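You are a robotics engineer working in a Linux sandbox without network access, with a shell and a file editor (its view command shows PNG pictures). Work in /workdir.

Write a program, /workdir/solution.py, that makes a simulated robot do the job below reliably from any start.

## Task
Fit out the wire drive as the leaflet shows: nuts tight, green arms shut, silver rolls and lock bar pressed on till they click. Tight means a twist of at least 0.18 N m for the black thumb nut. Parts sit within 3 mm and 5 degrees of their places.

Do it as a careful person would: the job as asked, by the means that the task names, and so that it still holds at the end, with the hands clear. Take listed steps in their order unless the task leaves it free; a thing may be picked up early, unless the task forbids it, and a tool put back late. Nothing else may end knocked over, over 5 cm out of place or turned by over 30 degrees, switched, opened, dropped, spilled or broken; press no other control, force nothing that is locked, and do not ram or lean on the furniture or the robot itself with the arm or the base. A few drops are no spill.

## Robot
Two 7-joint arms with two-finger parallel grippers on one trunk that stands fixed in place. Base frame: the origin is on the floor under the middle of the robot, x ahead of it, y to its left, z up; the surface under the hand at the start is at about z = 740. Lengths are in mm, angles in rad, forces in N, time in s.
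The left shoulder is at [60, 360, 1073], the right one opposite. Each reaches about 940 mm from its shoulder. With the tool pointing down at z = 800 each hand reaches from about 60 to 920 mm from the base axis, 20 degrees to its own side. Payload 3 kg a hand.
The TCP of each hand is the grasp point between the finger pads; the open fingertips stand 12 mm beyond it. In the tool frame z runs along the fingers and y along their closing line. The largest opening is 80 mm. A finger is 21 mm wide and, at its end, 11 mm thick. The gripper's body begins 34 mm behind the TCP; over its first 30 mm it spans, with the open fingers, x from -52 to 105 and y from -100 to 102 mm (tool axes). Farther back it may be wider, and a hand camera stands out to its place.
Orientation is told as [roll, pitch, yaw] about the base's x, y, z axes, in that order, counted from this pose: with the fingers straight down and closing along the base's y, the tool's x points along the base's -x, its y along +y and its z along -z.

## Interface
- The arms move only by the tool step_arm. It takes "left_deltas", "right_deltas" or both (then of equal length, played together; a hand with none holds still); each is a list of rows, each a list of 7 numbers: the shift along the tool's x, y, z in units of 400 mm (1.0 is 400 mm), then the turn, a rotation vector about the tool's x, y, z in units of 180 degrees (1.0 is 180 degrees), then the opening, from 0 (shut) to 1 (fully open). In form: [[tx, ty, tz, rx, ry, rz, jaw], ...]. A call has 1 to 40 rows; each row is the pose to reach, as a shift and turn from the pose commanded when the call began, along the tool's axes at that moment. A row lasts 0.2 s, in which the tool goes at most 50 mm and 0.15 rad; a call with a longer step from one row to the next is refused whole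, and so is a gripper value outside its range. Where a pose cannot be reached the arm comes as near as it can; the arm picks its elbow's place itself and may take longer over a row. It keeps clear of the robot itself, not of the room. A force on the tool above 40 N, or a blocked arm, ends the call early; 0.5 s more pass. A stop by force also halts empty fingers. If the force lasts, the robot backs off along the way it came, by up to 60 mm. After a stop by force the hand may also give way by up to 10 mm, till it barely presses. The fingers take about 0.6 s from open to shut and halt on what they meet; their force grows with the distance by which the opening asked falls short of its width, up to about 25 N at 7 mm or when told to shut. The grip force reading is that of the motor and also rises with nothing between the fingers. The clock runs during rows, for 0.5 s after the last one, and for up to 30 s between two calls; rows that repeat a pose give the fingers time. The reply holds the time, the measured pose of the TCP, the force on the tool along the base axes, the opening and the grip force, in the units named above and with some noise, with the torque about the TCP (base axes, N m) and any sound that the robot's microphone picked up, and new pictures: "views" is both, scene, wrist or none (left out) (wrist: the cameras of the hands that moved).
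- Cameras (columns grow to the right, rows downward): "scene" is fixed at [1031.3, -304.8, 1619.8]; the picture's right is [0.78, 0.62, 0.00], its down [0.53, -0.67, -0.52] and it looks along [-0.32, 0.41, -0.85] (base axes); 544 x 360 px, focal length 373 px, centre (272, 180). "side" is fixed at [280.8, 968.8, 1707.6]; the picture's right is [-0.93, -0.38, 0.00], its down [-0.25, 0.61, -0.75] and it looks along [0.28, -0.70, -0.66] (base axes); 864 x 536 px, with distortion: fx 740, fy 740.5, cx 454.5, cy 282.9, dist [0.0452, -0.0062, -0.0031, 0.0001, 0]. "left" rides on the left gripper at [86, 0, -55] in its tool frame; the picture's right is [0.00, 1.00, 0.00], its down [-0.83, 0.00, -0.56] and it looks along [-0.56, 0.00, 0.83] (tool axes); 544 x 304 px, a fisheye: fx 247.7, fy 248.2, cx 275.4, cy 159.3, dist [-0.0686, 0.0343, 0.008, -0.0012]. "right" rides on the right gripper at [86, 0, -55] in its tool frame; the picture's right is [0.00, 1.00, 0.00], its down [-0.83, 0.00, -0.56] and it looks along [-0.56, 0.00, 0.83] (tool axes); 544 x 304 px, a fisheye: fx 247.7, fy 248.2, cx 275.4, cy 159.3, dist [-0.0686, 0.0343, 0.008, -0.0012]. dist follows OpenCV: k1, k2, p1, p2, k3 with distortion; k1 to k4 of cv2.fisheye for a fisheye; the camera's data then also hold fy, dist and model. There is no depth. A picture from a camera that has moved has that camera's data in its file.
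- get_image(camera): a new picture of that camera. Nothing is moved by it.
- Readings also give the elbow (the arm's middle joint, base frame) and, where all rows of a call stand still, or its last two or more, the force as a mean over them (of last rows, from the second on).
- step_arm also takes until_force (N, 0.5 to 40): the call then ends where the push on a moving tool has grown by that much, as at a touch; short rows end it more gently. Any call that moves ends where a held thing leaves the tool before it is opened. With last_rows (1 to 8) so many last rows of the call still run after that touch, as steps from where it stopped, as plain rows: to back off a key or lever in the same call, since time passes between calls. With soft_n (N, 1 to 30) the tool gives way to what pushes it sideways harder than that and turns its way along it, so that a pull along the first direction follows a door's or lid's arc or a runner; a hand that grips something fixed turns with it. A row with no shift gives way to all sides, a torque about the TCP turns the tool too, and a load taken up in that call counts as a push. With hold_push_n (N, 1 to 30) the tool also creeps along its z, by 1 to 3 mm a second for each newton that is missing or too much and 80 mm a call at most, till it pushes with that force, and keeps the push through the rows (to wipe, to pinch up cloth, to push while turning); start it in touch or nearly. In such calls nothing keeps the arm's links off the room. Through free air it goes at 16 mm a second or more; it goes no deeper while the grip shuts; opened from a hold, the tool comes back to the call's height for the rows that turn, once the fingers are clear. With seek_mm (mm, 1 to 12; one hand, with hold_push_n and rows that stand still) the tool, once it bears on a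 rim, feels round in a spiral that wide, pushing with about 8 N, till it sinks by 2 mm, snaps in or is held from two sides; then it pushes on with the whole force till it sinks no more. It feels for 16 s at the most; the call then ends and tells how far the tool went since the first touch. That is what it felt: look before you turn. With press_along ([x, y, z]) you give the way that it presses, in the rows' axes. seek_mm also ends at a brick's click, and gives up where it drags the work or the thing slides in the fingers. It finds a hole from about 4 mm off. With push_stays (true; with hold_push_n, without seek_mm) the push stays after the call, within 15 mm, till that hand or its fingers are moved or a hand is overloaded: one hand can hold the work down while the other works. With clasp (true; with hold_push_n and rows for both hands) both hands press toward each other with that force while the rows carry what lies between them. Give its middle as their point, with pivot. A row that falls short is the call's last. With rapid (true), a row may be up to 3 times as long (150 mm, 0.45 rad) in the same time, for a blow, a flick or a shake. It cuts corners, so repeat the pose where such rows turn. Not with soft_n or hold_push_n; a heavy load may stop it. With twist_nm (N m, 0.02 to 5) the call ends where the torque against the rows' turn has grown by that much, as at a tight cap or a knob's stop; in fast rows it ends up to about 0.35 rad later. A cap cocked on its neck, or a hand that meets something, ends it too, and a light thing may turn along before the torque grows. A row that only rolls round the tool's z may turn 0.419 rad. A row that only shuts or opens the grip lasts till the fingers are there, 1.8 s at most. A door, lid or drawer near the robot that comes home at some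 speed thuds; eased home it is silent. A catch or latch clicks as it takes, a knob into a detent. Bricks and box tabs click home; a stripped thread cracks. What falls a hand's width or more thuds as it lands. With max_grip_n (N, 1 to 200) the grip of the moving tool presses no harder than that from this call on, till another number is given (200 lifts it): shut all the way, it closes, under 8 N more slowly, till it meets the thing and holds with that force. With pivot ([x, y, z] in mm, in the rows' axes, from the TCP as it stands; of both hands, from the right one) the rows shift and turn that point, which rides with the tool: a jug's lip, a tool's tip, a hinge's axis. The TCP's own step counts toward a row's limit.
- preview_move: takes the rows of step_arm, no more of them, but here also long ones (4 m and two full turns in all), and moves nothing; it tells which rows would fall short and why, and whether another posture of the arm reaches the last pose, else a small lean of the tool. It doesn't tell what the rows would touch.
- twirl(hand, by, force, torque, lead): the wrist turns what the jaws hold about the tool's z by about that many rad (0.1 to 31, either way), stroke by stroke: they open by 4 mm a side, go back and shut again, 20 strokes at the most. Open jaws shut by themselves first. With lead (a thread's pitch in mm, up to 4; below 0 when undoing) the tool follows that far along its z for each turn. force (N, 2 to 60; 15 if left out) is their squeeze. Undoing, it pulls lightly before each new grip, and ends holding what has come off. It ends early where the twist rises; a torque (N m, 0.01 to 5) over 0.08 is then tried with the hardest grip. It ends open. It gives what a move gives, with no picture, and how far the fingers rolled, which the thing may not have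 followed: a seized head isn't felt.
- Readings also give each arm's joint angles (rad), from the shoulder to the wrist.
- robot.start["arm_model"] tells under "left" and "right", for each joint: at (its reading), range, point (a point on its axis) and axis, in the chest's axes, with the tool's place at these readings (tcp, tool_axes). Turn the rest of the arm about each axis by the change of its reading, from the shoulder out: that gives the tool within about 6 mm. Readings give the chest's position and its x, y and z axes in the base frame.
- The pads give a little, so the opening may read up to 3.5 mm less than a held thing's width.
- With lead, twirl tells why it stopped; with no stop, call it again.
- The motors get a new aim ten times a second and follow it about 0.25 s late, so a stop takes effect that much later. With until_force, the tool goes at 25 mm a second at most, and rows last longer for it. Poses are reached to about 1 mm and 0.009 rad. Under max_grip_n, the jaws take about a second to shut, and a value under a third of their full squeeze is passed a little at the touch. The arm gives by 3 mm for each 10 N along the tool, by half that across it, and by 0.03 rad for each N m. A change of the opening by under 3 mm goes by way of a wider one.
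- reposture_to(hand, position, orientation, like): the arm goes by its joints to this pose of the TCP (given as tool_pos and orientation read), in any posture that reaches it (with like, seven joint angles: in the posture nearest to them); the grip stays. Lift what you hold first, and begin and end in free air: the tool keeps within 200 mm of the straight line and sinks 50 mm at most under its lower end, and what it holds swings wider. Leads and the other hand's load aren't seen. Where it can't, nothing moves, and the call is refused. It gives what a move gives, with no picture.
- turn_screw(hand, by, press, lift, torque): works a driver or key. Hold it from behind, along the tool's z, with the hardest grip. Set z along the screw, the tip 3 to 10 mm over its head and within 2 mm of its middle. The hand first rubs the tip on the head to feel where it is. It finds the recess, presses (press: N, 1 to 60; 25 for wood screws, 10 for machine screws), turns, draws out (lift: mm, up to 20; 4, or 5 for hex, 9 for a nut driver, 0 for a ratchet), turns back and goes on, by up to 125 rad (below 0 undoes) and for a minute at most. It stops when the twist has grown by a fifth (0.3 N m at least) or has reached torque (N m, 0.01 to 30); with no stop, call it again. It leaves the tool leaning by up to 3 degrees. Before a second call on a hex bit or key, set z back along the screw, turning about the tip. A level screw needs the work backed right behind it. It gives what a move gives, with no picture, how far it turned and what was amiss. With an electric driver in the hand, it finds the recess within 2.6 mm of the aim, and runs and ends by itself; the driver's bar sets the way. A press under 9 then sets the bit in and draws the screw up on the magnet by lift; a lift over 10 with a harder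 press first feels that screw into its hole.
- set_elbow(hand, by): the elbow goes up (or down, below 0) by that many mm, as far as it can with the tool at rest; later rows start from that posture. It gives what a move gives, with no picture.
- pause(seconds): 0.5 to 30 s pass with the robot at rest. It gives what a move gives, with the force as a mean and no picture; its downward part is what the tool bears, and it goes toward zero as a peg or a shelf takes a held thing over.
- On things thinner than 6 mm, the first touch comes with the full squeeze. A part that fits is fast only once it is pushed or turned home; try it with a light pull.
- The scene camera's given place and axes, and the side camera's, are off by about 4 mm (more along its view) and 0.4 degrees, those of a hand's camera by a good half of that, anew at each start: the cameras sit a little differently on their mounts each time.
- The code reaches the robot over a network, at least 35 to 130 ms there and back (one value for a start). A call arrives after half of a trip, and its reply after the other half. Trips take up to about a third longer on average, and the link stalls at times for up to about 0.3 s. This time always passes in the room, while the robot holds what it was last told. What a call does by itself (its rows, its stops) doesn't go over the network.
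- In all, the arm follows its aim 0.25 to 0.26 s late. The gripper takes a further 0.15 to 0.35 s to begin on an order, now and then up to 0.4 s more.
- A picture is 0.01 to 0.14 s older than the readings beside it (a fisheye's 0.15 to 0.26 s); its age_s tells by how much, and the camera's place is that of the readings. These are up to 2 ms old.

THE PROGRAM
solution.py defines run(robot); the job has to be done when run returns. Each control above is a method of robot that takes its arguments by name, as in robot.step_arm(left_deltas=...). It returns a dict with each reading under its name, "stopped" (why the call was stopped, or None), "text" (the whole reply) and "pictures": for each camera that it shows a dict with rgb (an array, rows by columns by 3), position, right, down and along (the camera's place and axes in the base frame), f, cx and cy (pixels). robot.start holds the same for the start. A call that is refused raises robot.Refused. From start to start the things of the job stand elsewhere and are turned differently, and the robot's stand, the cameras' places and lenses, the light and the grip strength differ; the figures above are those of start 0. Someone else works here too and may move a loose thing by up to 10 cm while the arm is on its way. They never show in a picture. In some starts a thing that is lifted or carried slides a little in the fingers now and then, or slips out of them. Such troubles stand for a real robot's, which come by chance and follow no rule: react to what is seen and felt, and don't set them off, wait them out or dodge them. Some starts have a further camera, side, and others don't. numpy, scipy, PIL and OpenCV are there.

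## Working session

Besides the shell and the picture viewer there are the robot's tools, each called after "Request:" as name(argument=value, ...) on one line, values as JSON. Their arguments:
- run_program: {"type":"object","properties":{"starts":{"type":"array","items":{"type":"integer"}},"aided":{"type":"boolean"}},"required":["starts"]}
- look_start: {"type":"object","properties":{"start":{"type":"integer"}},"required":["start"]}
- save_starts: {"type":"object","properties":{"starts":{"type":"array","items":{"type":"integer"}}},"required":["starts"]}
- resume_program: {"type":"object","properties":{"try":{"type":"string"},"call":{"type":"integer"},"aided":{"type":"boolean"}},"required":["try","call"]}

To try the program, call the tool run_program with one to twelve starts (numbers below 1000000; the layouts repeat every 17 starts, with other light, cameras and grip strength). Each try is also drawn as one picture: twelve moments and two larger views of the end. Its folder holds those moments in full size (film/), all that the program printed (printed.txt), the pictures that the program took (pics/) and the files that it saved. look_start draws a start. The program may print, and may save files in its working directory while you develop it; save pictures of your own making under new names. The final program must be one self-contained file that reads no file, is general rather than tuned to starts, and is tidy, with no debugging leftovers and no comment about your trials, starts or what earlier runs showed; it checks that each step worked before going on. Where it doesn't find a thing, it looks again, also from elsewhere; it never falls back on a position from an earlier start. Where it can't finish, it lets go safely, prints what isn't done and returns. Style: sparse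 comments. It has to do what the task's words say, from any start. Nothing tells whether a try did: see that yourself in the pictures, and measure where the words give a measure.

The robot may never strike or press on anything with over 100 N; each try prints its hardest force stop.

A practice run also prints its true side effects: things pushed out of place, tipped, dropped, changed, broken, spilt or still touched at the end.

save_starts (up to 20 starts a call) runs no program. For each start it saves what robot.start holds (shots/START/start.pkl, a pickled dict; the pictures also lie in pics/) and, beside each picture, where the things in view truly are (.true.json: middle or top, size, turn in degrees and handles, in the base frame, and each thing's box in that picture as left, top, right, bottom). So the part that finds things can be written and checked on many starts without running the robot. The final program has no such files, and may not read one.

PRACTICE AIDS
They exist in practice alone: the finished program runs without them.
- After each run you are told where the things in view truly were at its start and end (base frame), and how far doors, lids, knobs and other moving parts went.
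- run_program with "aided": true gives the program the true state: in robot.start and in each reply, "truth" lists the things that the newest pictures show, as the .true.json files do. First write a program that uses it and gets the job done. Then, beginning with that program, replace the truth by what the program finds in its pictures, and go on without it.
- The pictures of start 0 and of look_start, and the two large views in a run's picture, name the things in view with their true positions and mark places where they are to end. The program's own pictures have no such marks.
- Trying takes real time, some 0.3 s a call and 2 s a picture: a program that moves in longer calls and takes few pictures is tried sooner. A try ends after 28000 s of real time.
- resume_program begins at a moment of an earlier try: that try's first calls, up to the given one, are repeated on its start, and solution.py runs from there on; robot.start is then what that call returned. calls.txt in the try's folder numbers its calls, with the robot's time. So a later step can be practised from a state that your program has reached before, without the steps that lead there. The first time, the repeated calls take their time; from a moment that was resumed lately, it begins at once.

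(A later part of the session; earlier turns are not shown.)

Request:
run_program(starts=[512,513,514,515,516,517,518,519,520,521,522,523])

```text
start 512: the program ran to its end; ended at 1075 s after 255 calls; force stops 0; side effects: none; picture: runs/050_start512/film.png
truly, at the start (base frame, mm): gold drive roll middle [628.0, 269.0, 746.0], turned -79.0 degrees; gold drive roll middle [600.0, 343.0, 746.0], turned -99.0 degrees; blue wire guide middle [839.0, 357.0, 757.0], turned -126.0 degrees; yellow wire guide middle [911.0, 292.0, 757.0], turned -117.0 degrees; white wire guide middle [824.0, 265.0, 757.0], turned -106.0 degrees; black thumb nut middle [743.0, 222.0, 752.0], turned -107.0 degrees; silver pressure roll middle [616.0, -114.0, 746.0], turned -81.0 degrees; black thumb nut middle [760.0, 322.0, 752.0], turned -61.0 degrees; silver pressure roll middle [599.0, -247.0, 746.0], turned -126.0 degrees; red lock bar middle [681.0, -217.0, 748.0], turned -100.0 degrees; right pressure arm middle [789.0, -12.0, 787.0], turned to 45.0 degrees (shut 0.0, open 45.0); left pressure arm middle [789.0, 112.0, 787.0], turned to 45.0 degrees (shut 0.0, open 45.0); leaflet middle [994.0, -65.0, 873.0], turned -84.0 degrees
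truly, at the end (base frame, mm): gold drive roll middle [695.0, 86.0, 792.0], turned -118.0 degrees; gold drive roll middle [695.0, 14.0, 792.0], turned -139.0 degrees; blue wire guide middle [715.0, 128.0, 797.0], turned -90.0 degrees; yellow wire guide middle [715.0, 50.0, 797.0], turned -90.0 degrees; white wire guide middle [715.0, -28.0, 797.0], turned -90.0 degrees; black thumb nut middle [694.0, 86.0, 810.0], turned -171.0 degrees; silver pressure roll middle [736.0, 86.0, 792.0], turned 0.0 degrees; black thumb nut middle [695.0, 14.0, 810.0], turned -127.0 degrees; silver pressure roll middle [736.0, 14.0, 792.0], turned -55.0 degrees; red lock bar middle [779.0, 50.0, 812.0], turned -90.0 degrees
truly, parts that move: right pressure arm turns from 0 (shut) to 45 (open) degrees: 45 at the start, -0 to 45 on the way, 0.3 at the end; left pressure arm turns from 0 (shut) to 45 (open) degrees: 45 at the start, -0 to 45 on the way, 0.4 at the end
The left thumb nut is tight: 0.40 N m
The right thumb nut is tight: 0.41 N m
The right silver roll slipped out of the fingers
The wire drive is fitted out

start 513: the program ran to its end; ended at 791 s after 169 calls; force stops 0; side effects: none; picture: runs/050_start513/film.png
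truly, at the start (base frame, mm): gold drive roll middle [598.0, 196.0, 746.0], turned -97.0 degrees; gold drive roll middle [696.0, 278.0, 746.0], turned -84.0 degrees; blue wire guide middle [743.0, 387.0, 757.0], turned -75.0 degrees; yellow wire guide middle [732.0, 337.0, 757.0], turned -76.0 degrees; white wire guide middle [798.0, 214.0, 757.0], turned -79.0 degrees; black thumb nut middle [774.0, 269.0, 752.0], turned -116.0 degrees; silver pressure roll middle [617.0, -60.0, 746.0], turned -85.0 degrees; black thumb nut middle [790.0, 369.0, 752.0], turned -78.0 degrees; silver pressure roll middle [666.0, -125.0, 746.0], turned -84.0 degrees; red lock bar middle [725.0, -235.0, 748.0], turned -108.0 degrees; right pressure arm middle [789.0, -12.0, 787.0], turned to 45.0 degrees (shut 0.0, open 45.0); left pressure arm middle [789.0, 112.0, 787.0], turned to 45.0 degrees (shut 0.0, open 45.0)
truly, at the end (base frame, mm): gold drive roll middle [695.0, 14.0, 792.0], turned -137.0 degrees; gold drive roll middle [695.0, 86.0, 792.0], turned -114.0 degrees; blue wire guide middle [715.0, 128.0, 797.0], turned -90.0 degrees; yellow wire guide middle [715.0, 50.0, 797.0], turned -90.0 degrees; white wire guide middle [715.0, -28.0, 797.0], turned -90.0 degrees; black thumb nut middle [694.0, 86.0, 810.0], turned -178.0 degrees; silver pressure roll middle [736.0, 14.0, 792.0], turned -94.0 degrees; black thumb nut middle [695.0, 14.0, 810.0], turned -144.0 degrees; silver pressure roll middle [736.0, 86.0, 792.0], turned -13.0 degrees; red lock bar middle [779.0, 50.0, 812.0], turned -90.0 degrees
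truly, parts that move: right pressure arm turns from 0 (shut) to 45 (open) degrees: 45 at the start, -0 to 45 on the way, 0.2 at the end; left pressure arm turns from 0 (shut) to 45 (open) degrees: 45 at the start, -0 to 45 on the way, 0.1 at the end
The left thumb nut is tight: 0.45 N m
The right thumb nut is tight: 0.46 N m
The wire drive is fitted out

start 514: the program ran to its end; ended at 1328 s after 304 calls; force stops 0; side effects: none; picture: runs/050_start514/film.png
truly, at the start (base frame, mm): gold drive roll middle [616.0, 126.0, 746.0], turned -84.0 degrees; gold drive roll middle [649.0, 345.0, 746.0], turned -68.0 degrees; blue wire guide middle [738.0, 427.0, 757.0], turned -66.0 degrees; yellow wire guide middle [785.0, 269.0, 757.0], turned -66.0 degrees; white wire guide middle [845.0, 225.0, 757.0], turned -101.0 degrees; black thumb nut middle [671.0, 236.0, 752.0], turned -74.0 degrees; silver pressure roll middle [615.0, -148.0, 746.0], turned -81.0 degrees; black thumb nut middle [729.0, 332.0, 752.0], turned -117.0 degrees; silver pressure roll middle [698.0, -265.0, 746.0], turned -103.0 degrees; red lock bar middle [797.0, -130.0, 748.0], turned -123.0 degrees; left pressure arm middle [789.0, 112.0, 787.0], turned to 45.0 degrees (shut 0.0, open 45.0); right pressure arm middle [789.0, -12.0, 787.0], turned to 45.0 degrees (shut 0.0, open 45.0)
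truly, at the end (base frame, mm): gold drive roll middle [695.0, 14.0, 792.0], turned -165.0 degrees; gold drive roll middle [695.0, 86.0, 792.0], turned -109.0 degrees; blue wire guide middle [715.0, 128.0, 797.0], turned -90.0 degrees; yellow wire guide middle [715.0, 50.0, 797.0], turned -90.0 degrees; white wire guide middle [715.0, -28.0, 797.0], turned 90.0 degrees; black thumb nut middle [695.0, 14.0, 810.0], turned -147.0 degrees; silver pressure roll middle [736.0, 86.0, 792.0], turned -31.0 degrees; black thumb nut middle [694.0, 86.0, 810.0], turned 170.0 degrees; silver pressure roll middle [735.0, 14.0, 792.0], turned -47.0 degrees; red lock bar middle [779.0, 50.0, 812.0], turned -90.0 degrees
truly, parts that move: left pressure arm turns from 0 (shut) to 45 (open) degrees: 45 at the start, -0 to 45 on the way, 0.2 at the end; right pressure arm turns from 0 (shut) to 45 (open) degrees: 45 at the start, -0 to 45 on the way, -0 at the end
The left thumb nut is tight: 0.39 N m
The right thumb nut is tight: 0.32 N m
The white guide slipped out of the fingers
The right silver roll slipped out of the fingers
The wire drive is fitted out

start 515: the program ran to its end; ended at 924 s after 219 calls; force stops 0; side effects: none; picture: runs/050_start515/film.png
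truly, at the start (base frame, mm): gold drive roll middle [685.0, 271.0, 746.0], turned -79.0 degrees; gold drive roll middle [643.0, 338.0, 746.0], turned -64.0 degrees; blue wire guide middle [800.0, 310.0, 757.0], turned -121.0 degrees; yellow wire guide middle [837.0, 324.0, 757.0], turned -86.0 degrees; white wire guide middle [848.0, 261.0, 757.0], turned -114.0 degrees; black thumb nut middle [782.0, 223.0, 752.0], turned -80.0 degrees; silver pressure roll middle [722.0, -154.0, 746.0], turned -73.0 degrees; black thumb nut middle [864.0, 200.0, 752.0], turned -92.0 degrees; silver pressure roll middle [622.0, -231.0, 746.0], turned -77.0 degrees; red lock bar middle [834.0, -212.0, 748.0], turned -77.0 degrees; left pressure arm middle [789.0, 112.0, 787.0], turned to 45.0 degrees (shut 0.0, open 45.0); right pressure arm middle [789.0, -12.0, 787.0], turned to 45.0 degrees (shut 0.0, open 45.0)
truly, at the end (base frame, mm): gold drive roll middle [694.0, 86.0, 792.0], turned -119.0 degrees; gold drive roll middle [695.0, 14.0, 792.0], turned -104.0 degrees; blue wire guide middle [715.0, 128.0, 797.0], turned -90.0 degrees; yellow wire guide middle [715.0, 50.0, 797.0], turned -90.0 degrees; white wire guide middle [715.0, -28.0, 797.0], turned -90.0 degrees; black thumb nut middle [694.0, 86.0, 810.0], turned -144.0 degrees; silver pressure roll middle [736.0, 86.0, 792.0], turned -12.0 degrees; black thumb nut middle [695.0, 14.0, 810.0], turned 171.0 degrees; silver pressure roll middle [736.0, 14.0, 792.0], turned -26.0 degrees; red lock bar middle [779.0, 50.0, 812.0], turned -90.0 degrees
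truly, parts that move: left pressure arm turns from 0 (shut) to 45 (open) degrees: 45 at the start, -0 to 45 on the way, 0.2 at the end; right pressure arm turns from 0 (shut) to 45 (open) degrees: 45 at the start, -0 to 45 on the way, 0.2 at the end
The left thumb nut is tight: 0.45 N m
The right thumb nut is tight: 0.45 N m
The wire drive is fitted out

start 516: the program ran to its end; ended at 839 s after 185 calls; force stops 0; side effects: none; picture: runs/050_start516/film.png
truly, at the start (base frame, mm): gold drive roll middle [619.0, 236.0, 746.0], turned -54.0 degrees; gold drive roll middle [713.0, 237.0, 746.0], turned -92.0 degrees; blue wire guide middle [861.0, 351.0, 757.0], turned -120.0 degrees; yellow wire guide middle [776.0, 220.0, 757.0], turned -117.0 degrees; white wire guide middle [839.0, 267.0, 757.0], turned -115.0 degrees; black thumb nut middle [777.0, 271.0, 752.0], turned -115.0 degrees; silver pressure roll middle [623.0, -98.0, 746.0], turned -61.0 degrees; black thumb nut middle [656.0, 316.0, 752.0], turned -117.0 degrees; silver pressure roll middle [604.0, -204.0, 746.0], turned -126.0 degrees; red lock bar middle [755.0, -162.0, 748.0], turned -103.0 degrees; right pressure arm middle [789.0, -12.0, 787.0], turned to 45.0 degrees (shut 0.0, open 45.0)
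truly, at the end (base frame, mm): gold drive roll middle [695.0, 86.0, 792.0], turned -94.0 degrees; gold drive roll middle [695.0, 14.0, 792.0], turned -122.0 degrees; blue wire guide middle [715.0, 128.0, 797.0], turned -90.0 degrees; yellow wire guide middle [715.0, 50.0, 797.0], turned -90.0 degrees; white wire guide middle [715.0, -28.0, 797.0], turned -90.0 degrees; black thumb nut middle [695.0, 86.0, 810.0], turned -176.0 degrees; silver pressure roll middle [736.0, 14.0, 792.0], turned 29.0 degrees; black thumb nut middle [694.0, 14.0, 810.0], turned -174.0 degrees; silver pressure roll middle [736.0, 86.0, 792.0], turned -76.0 degrees; red lock bar middle [779.0, 50.0, 812.0], turned -90.0 degrees
truly, parts that move: right pressure arm turns from 0 (shut) to 45 (open) degrees: 45 at the start, -0 to 45 on the way, 0.2 at the end; left pressure arm turns from 0 (shut) to 45 (open) degrees: 45 at the start, -0 to 45 on the way, 0.2 at the end
The left thumb nut is tight: 0.45 N m
The right thumb nut is tight: 0.45 N m
The wire drive is fitted out

start 517: the program ran to its end; ended at 860 s after 196 calls; force stops 0; side effects: none; picture: runs/050_start517/film.png
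truly, at the start (base frame, mm): gold drive roll middle [678.0, 222.0, 746.0], turned -71.0 degrees; gold drive roll middle [589.0, 282.0, 746.0], turned -71.0 degrees; blue wire guide middle [719.0, 400.0, 757.0], turned -76.0 degrees; yellow wire guide middle [822.0, 298.0, 757.0], turned -117.0 degrees; white wire guide middle [747.0, 248.0, 757.0], turned -83.0 degrees; black thumb nut middle [799.0, 230.0, 752.0], turned -90.0 degrees; silver pressure roll middle [597.0, -152.0, 746.0], turned -60.0 degrees; black thumb nut middle [792.0, 364.0, 752.0], turned -122.0 degrees; silver pressure roll middle [687.0, -237.0, 746.0], turned -85.0 degrees; red lock bar middle [907.0, -193.0, 748.0], turned -118.0 degrees; right pressure arm middle [789.0, -12.0, 787.0], turned to 45.0 degrees (shut 0.0, open 45.0); left pressure arm middle [789.0, 112.0, 787.0], turned to 45.0 degrees (shut 0.0, open 45.0)
truly, at the end (base frame, mm): gold drive roll middle [694.0, 86.0, 792.0], turned -101.0 degrees; gold drive roll middle [695.0, 14.0, 792.0], turned -111.0 degrees; blue wire guide middle [715.0, 128.0, 797.0], turned -90.0 degrees; yellow wire guide middle [715.0, 50.0, 797.0], turned -90.0 degrees; white wire guide middle [715.0, -28.0, 797.0], turned -90.0 degrees; black thumb nut middle [695.0, 86.0, 810.0], turned -151.0 degrees; silver pressure roll middle [736.0, 86.0, 792.0], turned -10.0 degrees; black thumb nut middle [694.0, 14.0, 810.0], turned 173.0 degrees; silver pressure roll middle [736.0, 14.0, 792.0], turned -36.0 degrees; red lock bar middle [779.0, 50.0, 812.0], turned -90.0 degrees
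truly, parts that move: right pressure arm turns from 0 (shut) to 45 (open) degrees: 45 at the start, -0 to 45 on the way, 0.3 at the end; left pressure arm turns from 0 (shut) to 45 (open) degrees: 45 at the start, -0 to 45 on the way, 0.1 at the end
The left thumb nut is tight: 0.45 N m
The right thumb nut is tight: 0.45 N m
The wire drive is fitted out

start 518: the program ran to its end; ended at 1025 s after 228 calls; force stops 0; side effects: none; picture: runs/050_start518/film.png
truly, at the start (base frame, mm): gold drive roll middle [659.0, 261.0, 746.0], turned -65.0 degrees; gold drive roll middle [680.0, 333.0, 746.0], turned -96.0 degrees; blue wire guide middle [853.0, 382.0, 757.0], turned -101.0 degrees; yellow wire guide middle [790.0, 369.0, 757.0], turned -123.0 degrees; white wire guide middle [830.0, 233.0, 757.0], turned -93.0 degrees; black thumb nut middle [764.0, 222.0, 752.0], turned -102.0 degrees; silver pressure roll middle [589.0, -116.0, 746.0], turned -100.0 degrees; black thumb nut middle [744.0, 294.0, 752.0], turned -78.0 degrees; silver pressure roll middle [671.0, -192.0, 746.0], turned -129.0 degrees; red lock bar middle [814.0, -181.0, 748.0], turned -90.0 degrees; right pressure arm middle [789.0, -12.0, 787.0], turned to 45.0 degrees (shut 0.0, open 45.0); left pressure arm middle [789.0, 112.0, 787.0], turned to 45.0 degrees (shut 0.0, open 45.0)
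truly, at the end (base frame, mm): gold drive roll middle [695.0, 14.0, 792.0], turned -105.0 degrees; gold drive roll middle [695.0, 86.0, 792.0], turned -136.0 degrees; blue wire guide middle [715.0, 128.0, 797.0], turned -90.0 degrees; yellow wire guide middle [715.0, 50.0, 797.0], turned -90.0 degrees; white wire guide middle [715.0, -28.0, 797.0], turned -90.0 degrees; black thumb nut middle [695.0, 14.0, 810.0], turned -168.0 degrees; silver pressure roll middle [736.0, 86.0, 792.0], turned -80.0 degrees; black thumb nut middle [695.0, 86.0, 810.0], turned -143.0 degrees; silver pressure roll middle [736.0, 14.0, 792.0], turned -69.0 degrees; red lock bar middle [779.0, 50.0, 812.0], turned -90.0 degrees
truly, parts that move: right pressure arm turns from 0 (shut) to 45 (open) degrees: 45 at the start, -0 to 45 on the way, 0.3 at the end; left pressure arm turns from 0 (shut) to 45 (open) degrees: 45 at the start, -0 to 45 on the way, 0.3 at the end
The left thumb nut is tight: 0.48 N m
The right thumb nut is tight: 0.45 N m
The lock bar slipped out of the fingers
The wire drive is fitted out

start 519: the program ran to its end; ended at 880 s after 198 calls; force stops 0; side effects: none; picture: runs/050_start519/film.png
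truly, at the start (base frame, mm): gold drive roll middle [617.0, 179.0, 746.0], turned -91.0 degrees; gold drive roll middle [703.0, 376.0, 746.0], turned -78.0 degrees; blue wire guide middle [794.0, 360.0, 757.0], turned -90.0 degrees; yellow wire guide middle [784.0, 241.0, 757.0], turned -100.0 degrees; white wire guide middle [861.0, 286.0, 757.0], turned -85.0 degrees; black thumb nut middle [817.0, 185.0, 752.0], turned -72.0 degrees; silver pressure roll middle [688.0, -129.0, 746.0], turned -80.0 degrees; black thumb nut middle [674.0, 295.0, 752.0], turned -115.0 degrees; silver pressure roll middle [633.0, -246.0, 746.0], turned -111.0 degrees; red lock bar middle [883.0, -206.0, 748.0], turned -56.0 degrees; right pressure arm middle [789.0, -12.0, 787.0], turned to 45.0 degrees (shut 0.0, open 45.0); left pressure arm middle [789.0, 112.0, 787.0], turned to 45.0 degrees (shut 0.0, open 45.0)
truly, at the end (base frame, mm): gold drive roll middle [695.0, 14.0, 792.0], turned -130.0 degrees; gold drive roll middle [695.0, 86.0, 792.0], turned -118.0 degrees; blue wire guide middle [715.0, 128.0, 797.0], turned -90.0 degrees; yellow wire guide middle [715.0, 50.0, 797.0], turned -90.0 degrees; white wire guide middle [715.0, -28.0, 797.0], turned -90.0 degrees; black thumb nut middle [694.0, 14.0, 810.0], turned -96.0 degrees; silver pressure roll middle [736.0, 86.0, 792.0], turned -139.0 degrees; black thumb nut middle [694.0, 86.0, 810.0], turned -176.0 degrees; silver pressure roll middle [736.0, 14.0, 792.0], turned -61.0 degrees; red lock bar middle [779.0, 50.0, 812.0], turned -90.0 degrees
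truly, parts that move: right pressure arm turns from 0 (shut) to 45 (open) degrees: 45 at the start, -0 to 45 on the way, 0.2 at the end; left pressure arm turns from 0 (shut) to 45 (open) degrees: 45 at the start, -0 to 45 on the way, 0.4 at the end
The left thumb nut is tight: 0.45 N m
The right thumb nut is tight: 0.37 N m
The wire drive is fitted out

start 520: the program ran to its end; ended at 934 s after 225 calls; force stops 0; side effects: none; picture: runs/050_start520/film.png
truly, at the start (base frame, mm): gold drive roll middle [703.0, 258.0, 746.0], turned -112.0 degrees; gold drive roll middle [670.0, 341.0, 746.0], turned -106.0 degrees; blue wire guide middle [813.0, 400.0, 757.0], turned -121.0 degrees; yellow wire guide middle [734.0, 332.0, 757.0], turned -98.0 degrees; white wire guide middle [849.0, 279.0, 757.0], turned -96.0 degrees; black thumb nut middle [803.0, 263.0, 752.0], turned -92.0 degrees; silver pressure roll middle [622.0, -128.0, 746.0], turned -60.0 degrees; black thumb nut middle [803.0, 347.0, 752.0], turned -69.0 degrees; silver pressure roll middle [661.0, -279.0, 746.0], turned -111.0 degrees; red lock bar middle [898.0, -193.0, 748.0], turned -80.0 degrees; right pressure arm middle [789.0, -12.0, 787.0], turned to 45.0 degrees (shut 0.0, open 45.0)
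truly, at the end (base frame, mm): gold drive roll middle [695.0, 86.0, 792.0], turned -152.0 degrees; gold drive roll middle [695.0, 13.0, 792.0], turned -147.0 degrees; blue wire guide middle [715.0, 128.0, 797.0], turned -90.0 degrees; yellow wire guide middle [715.0, 50.0, 797.0], turned -90.0 degrees; white wire guide middle [715.0, -28.0, 797.0], turned -90.0 degrees; black thumb nut middle [695.0, 14.0, 810.0], turned -173.0 degrees; silver pressure roll middle [736.0, 86.0, 792.0], turned 11.0 degrees; black thumb nut middle [694.0, 86.0, 810.0], turned -131.0 degrees; silver pressure roll middle [735.0, 14.0, 792.0], turned -62.0 degrees; red lock bar middle [779.0, 50.0, 812.0], turned -90.0 degrees
truly, parts that move: right pressure arm turns from 0 (shut) to 45 (open) degrees: 45 at the start, -0 to 45 on the way, -0 at the end; left pressure arm turns from 0 (shut) to 45 (open) degrees: 45 at the start, -0 to 45 on the way, 0.6 at the end
The left thumb nut is tight: 0.45 N m
The right thumb nut is tight: 0.45 N m
The wire drive is fitted out

start 521: the program ran to its end; ended at 1852 s after 382 calls; force stops 0; side effects: none; picture: runs/050_start521/film.png
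truly, at the start (base frame, mm): gold drive roll middle [594.0, 221.0, 746.0], turned -53.0 degrees; gold drive roll middle [646.0, 376.0, 746.0], turned -57.0 degrees; blue wire guide middle [724.0, 355.0, 757.0], turned -56.0 degrees; yellow wire guide middle [775.0, 234.0, 757.0], turned -57.0 degrees; white wire guide middle [768.0, 301.0, 757.0], turned -88.0 degrees; black thumb nut middle [674.0, 265.0, 752.0], turned -56.0 degrees; silver pressure roll middle [652.0, -146.0, 746.0], turned -100.0 degrees; black thumb nut middle [837.0, 198.0, 752.0], turned -63.0 degrees; silver pressure roll middle [651.0, -229.0, 746.0], turned -120.0 degrees; red lock bar middle [790.0, -231.0, 748.0], turned -93.0 degrees; left pressure arm middle [789.0, 112.0, 787.0], turned to 45.0 degrees (shut 0.0, open 45.0); right pressure arm middle [789.0, -12.0, 787.0], turned to 45.0 degrees (shut 0.0, open 45.0)
truly, at the end (base frame, mm): gold drive roll middle [694.0, 86.0, 792.0], turned -93.0 degrees; gold drive roll middle [695.0, 14.0, 792.0], turned -98.0 degrees; blue wire guide middle [715.0, 128.0, 797.0], turned 90.0 degrees; yellow wire guide middle [775.0, 234.0, 757.0], turned -57.0 degrees; white wire guide middle [732.0, 70.0, 797.0], turned -87.0 degrees; black thumb nut middle [694.0, 86.0, 810.0], turned -120.0 degrees; silver pressure roll middle [652.0, -146.0, 746.0], turned -100.0 degrees; black thumb nut middle [694.0, 14.0, 810.0], turned -84.0 degrees; silver pressure roll middle [651.0, -229.0, 746.0], turned -120.0 degrees; red lock bar middle [790.0, -231.0, 748.0], turned -93.0 degrees
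truly, parts that move: left pressure arm turns from 0 (shut) to 45 (open) degrees: 45 at the start, 45 to 45 on the way, 45 at the end; right pressure arm turns from 0 (shut) to 45 (open) degrees: 45 at the start, 45 to 45 on the way, 45 at the end
The left thumb nut slipped out of the fingers
The left thumb nut is tight: 0.45 N m
The right thumb nut is tight: 0.45 N m
The blue guide slipped out of the fingers
The white guide slipped out of the fingers
Not done: white guide, yellow guide, left silver roll, right silver roll, lock bar, arms shut; no white guide was found within reach

start 522: the program ran to its end; ended at 823 s after 181 calls; force stops 0; side effects: none; picture: runs/050_start522/film.png
truly, at the start (base frame, mm): gold drive roll middle [638.0, 239.0, 746.0], turned -122.0 degrees; gold drive roll middle [612.0, 307.0, 746.0], turned -83.0 degrees; blue wire guide middle [820.0, 389.0, 757.0], turned -98.0 degrees; yellow wire guide middle [767.0, 315.0, 757.0], turned -80.0 degrees; white wire guide middle [801.0, 267.0, 757.0], turned -117.0 degrees; black thumb nut middle [739.0, 271.0, 752.0], turned -85.0 degrees; silver pressure roll middle [615.0, -164.0, 746.0], turned -75.0 degrees; black thumb nut middle [714.0, 356.0, 752.0], turned -78.0 degrees; silver pressure roll middle [716.0, -233.0, 746.0], turned -115.0 degrees; red lock bar middle [832.0, -196.0, 748.0], turned -88.0 degrees; right pressure arm middle [789.0, -12.0, 787.0], turned to 45.0 degrees (shut 0.0, open 45.0)
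truly, at the end (base frame, mm): gold drive roll middle [695.0, 86.0, 792.0], turned -167.0 degrees; gold drive roll middle [695.0, 14.0, 792.0], turned -123.0 degrees; blue wire guide middle [715.0, 128.0, 797.0], turned -90.0 degrees; yellow wire guide middle [715.0, 50.0, 797.0], turned -90.0 degrees; white wire guide middle [715.0, -28.0, 797.0], turned -90.0 degrees; black thumb nut middle [695.0, 86.0, 810.0], turned -126.0 degrees; silver pressure roll middle [736.0, 86.0, 792.0], turned -24.0 degrees; black thumb nut middle [694.0, 14.0, 810.0], turned -141.0 degrees; silver pressure roll middle [736.0, 14.0, 792.0], turned -65.0 degrees; red lock bar middle [779.0, 50.0, 812.0], turned -90.0 degrees
truly, parts that move: right pressure arm turns from 0 (shut) to 45 (open) degrees: 45 at the start, -0 to 45 on the way, 0.2 at the end; left pressure arm turns from 0 (shut) to 45 (open) degrees: 45 at the start, -0 to 45 on the way, 0.4 at the end
The left thumb nut is tight: 0.45 N m
The right thumb nut is tight: 0.45 N m
The wire drive is fitted out

start 523: the program ran to its end; ended at 1177 s after 282 calls; force stops 0; side effects: none; picture: runs/050_start523/film.png
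truly, at the start (base frame, mm): gold drive roll middle [634.0, 219.0, 746.0], turned -76.0 degrees; gold drive roll middle [583.0, 350.0, 746.0], turned -95.0 degrees; blue wire guide middle [775.0, 308.0, 757.0], turned -124.0 degrees; yellow wire guide middle [939.0, 241.0, 757.0], turned -98.0 degrees; white wire guide middle [806.0, 202.0, 757.0], turned -76.0 degrees; black thumb nut middle [753.0, 255.0, 752.0], turned -75.0 degrees; silver pressure roll middle [639.0, -141.0, 746.0], turned -104.0 degrees; black thumb nut middle [812.0, 377.0, 752.0], turned -80.0 degrees; silver pressure roll middle [601.0, -245.0, 746.0], turned -115.0 degrees; red lock bar middle [782.0, -169.0, 748.0], turned -123.0 degrees; right pressure arm middle [789.0, -12.0, 787.0], turned to 45.0 degrees (shut 0.0, open 45.0); left pressure arm middle [789.0, 112.0, 787.0], turned to 45.0 degrees (shut 0.0, open 45.0)
truly, at the end (base frame, mm): gold drive roll middle [694.0, 14.0, 792.0], turned -116.0 degrees; gold drive roll middle [695.0, 86.0, 792.0], turned -135.0 degrees; blue wire guide middle [715.0, 128.0, 797.0], turned -90.0 degrees; yellow wire guide middle [715.0, 50.0, 797.0], turned -90.0 degrees; white wire guide middle [715.0, -28.0, 797.0], turned -90.0 degrees; black thumb nut middle [695.0, 86.0, 810.0], turned -140.0 degrees; silver pressure roll middle [736.0, 86.0, 792.0], turned -43.0 degrees; black thumb nut middle [694.0, 14.0, 810.0], turned -145.0 degrees; silver pressure roll middle [736.0, 14.0, 792.0], turned -86.0 degrees; red lock bar middle [779.0, 50.0, 812.0], turned -90.0 degrees
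truly, parts that move: right pressure arm turns from 0 (shut) to 45 (open) degrees: 45 at the start, -0 to 45 on the way, 0 at the end; left pressure arm turns from 0 (shut) to 45 (open) degrees: 45 at the start, -0 to 45 on the way, 0.7 at the end
The left thumb nut is tight: 0.29 N m
The right thumb nut is tight: 0.26 N m
The grasp of a silver roll failed
The wire drive is fitted out
```

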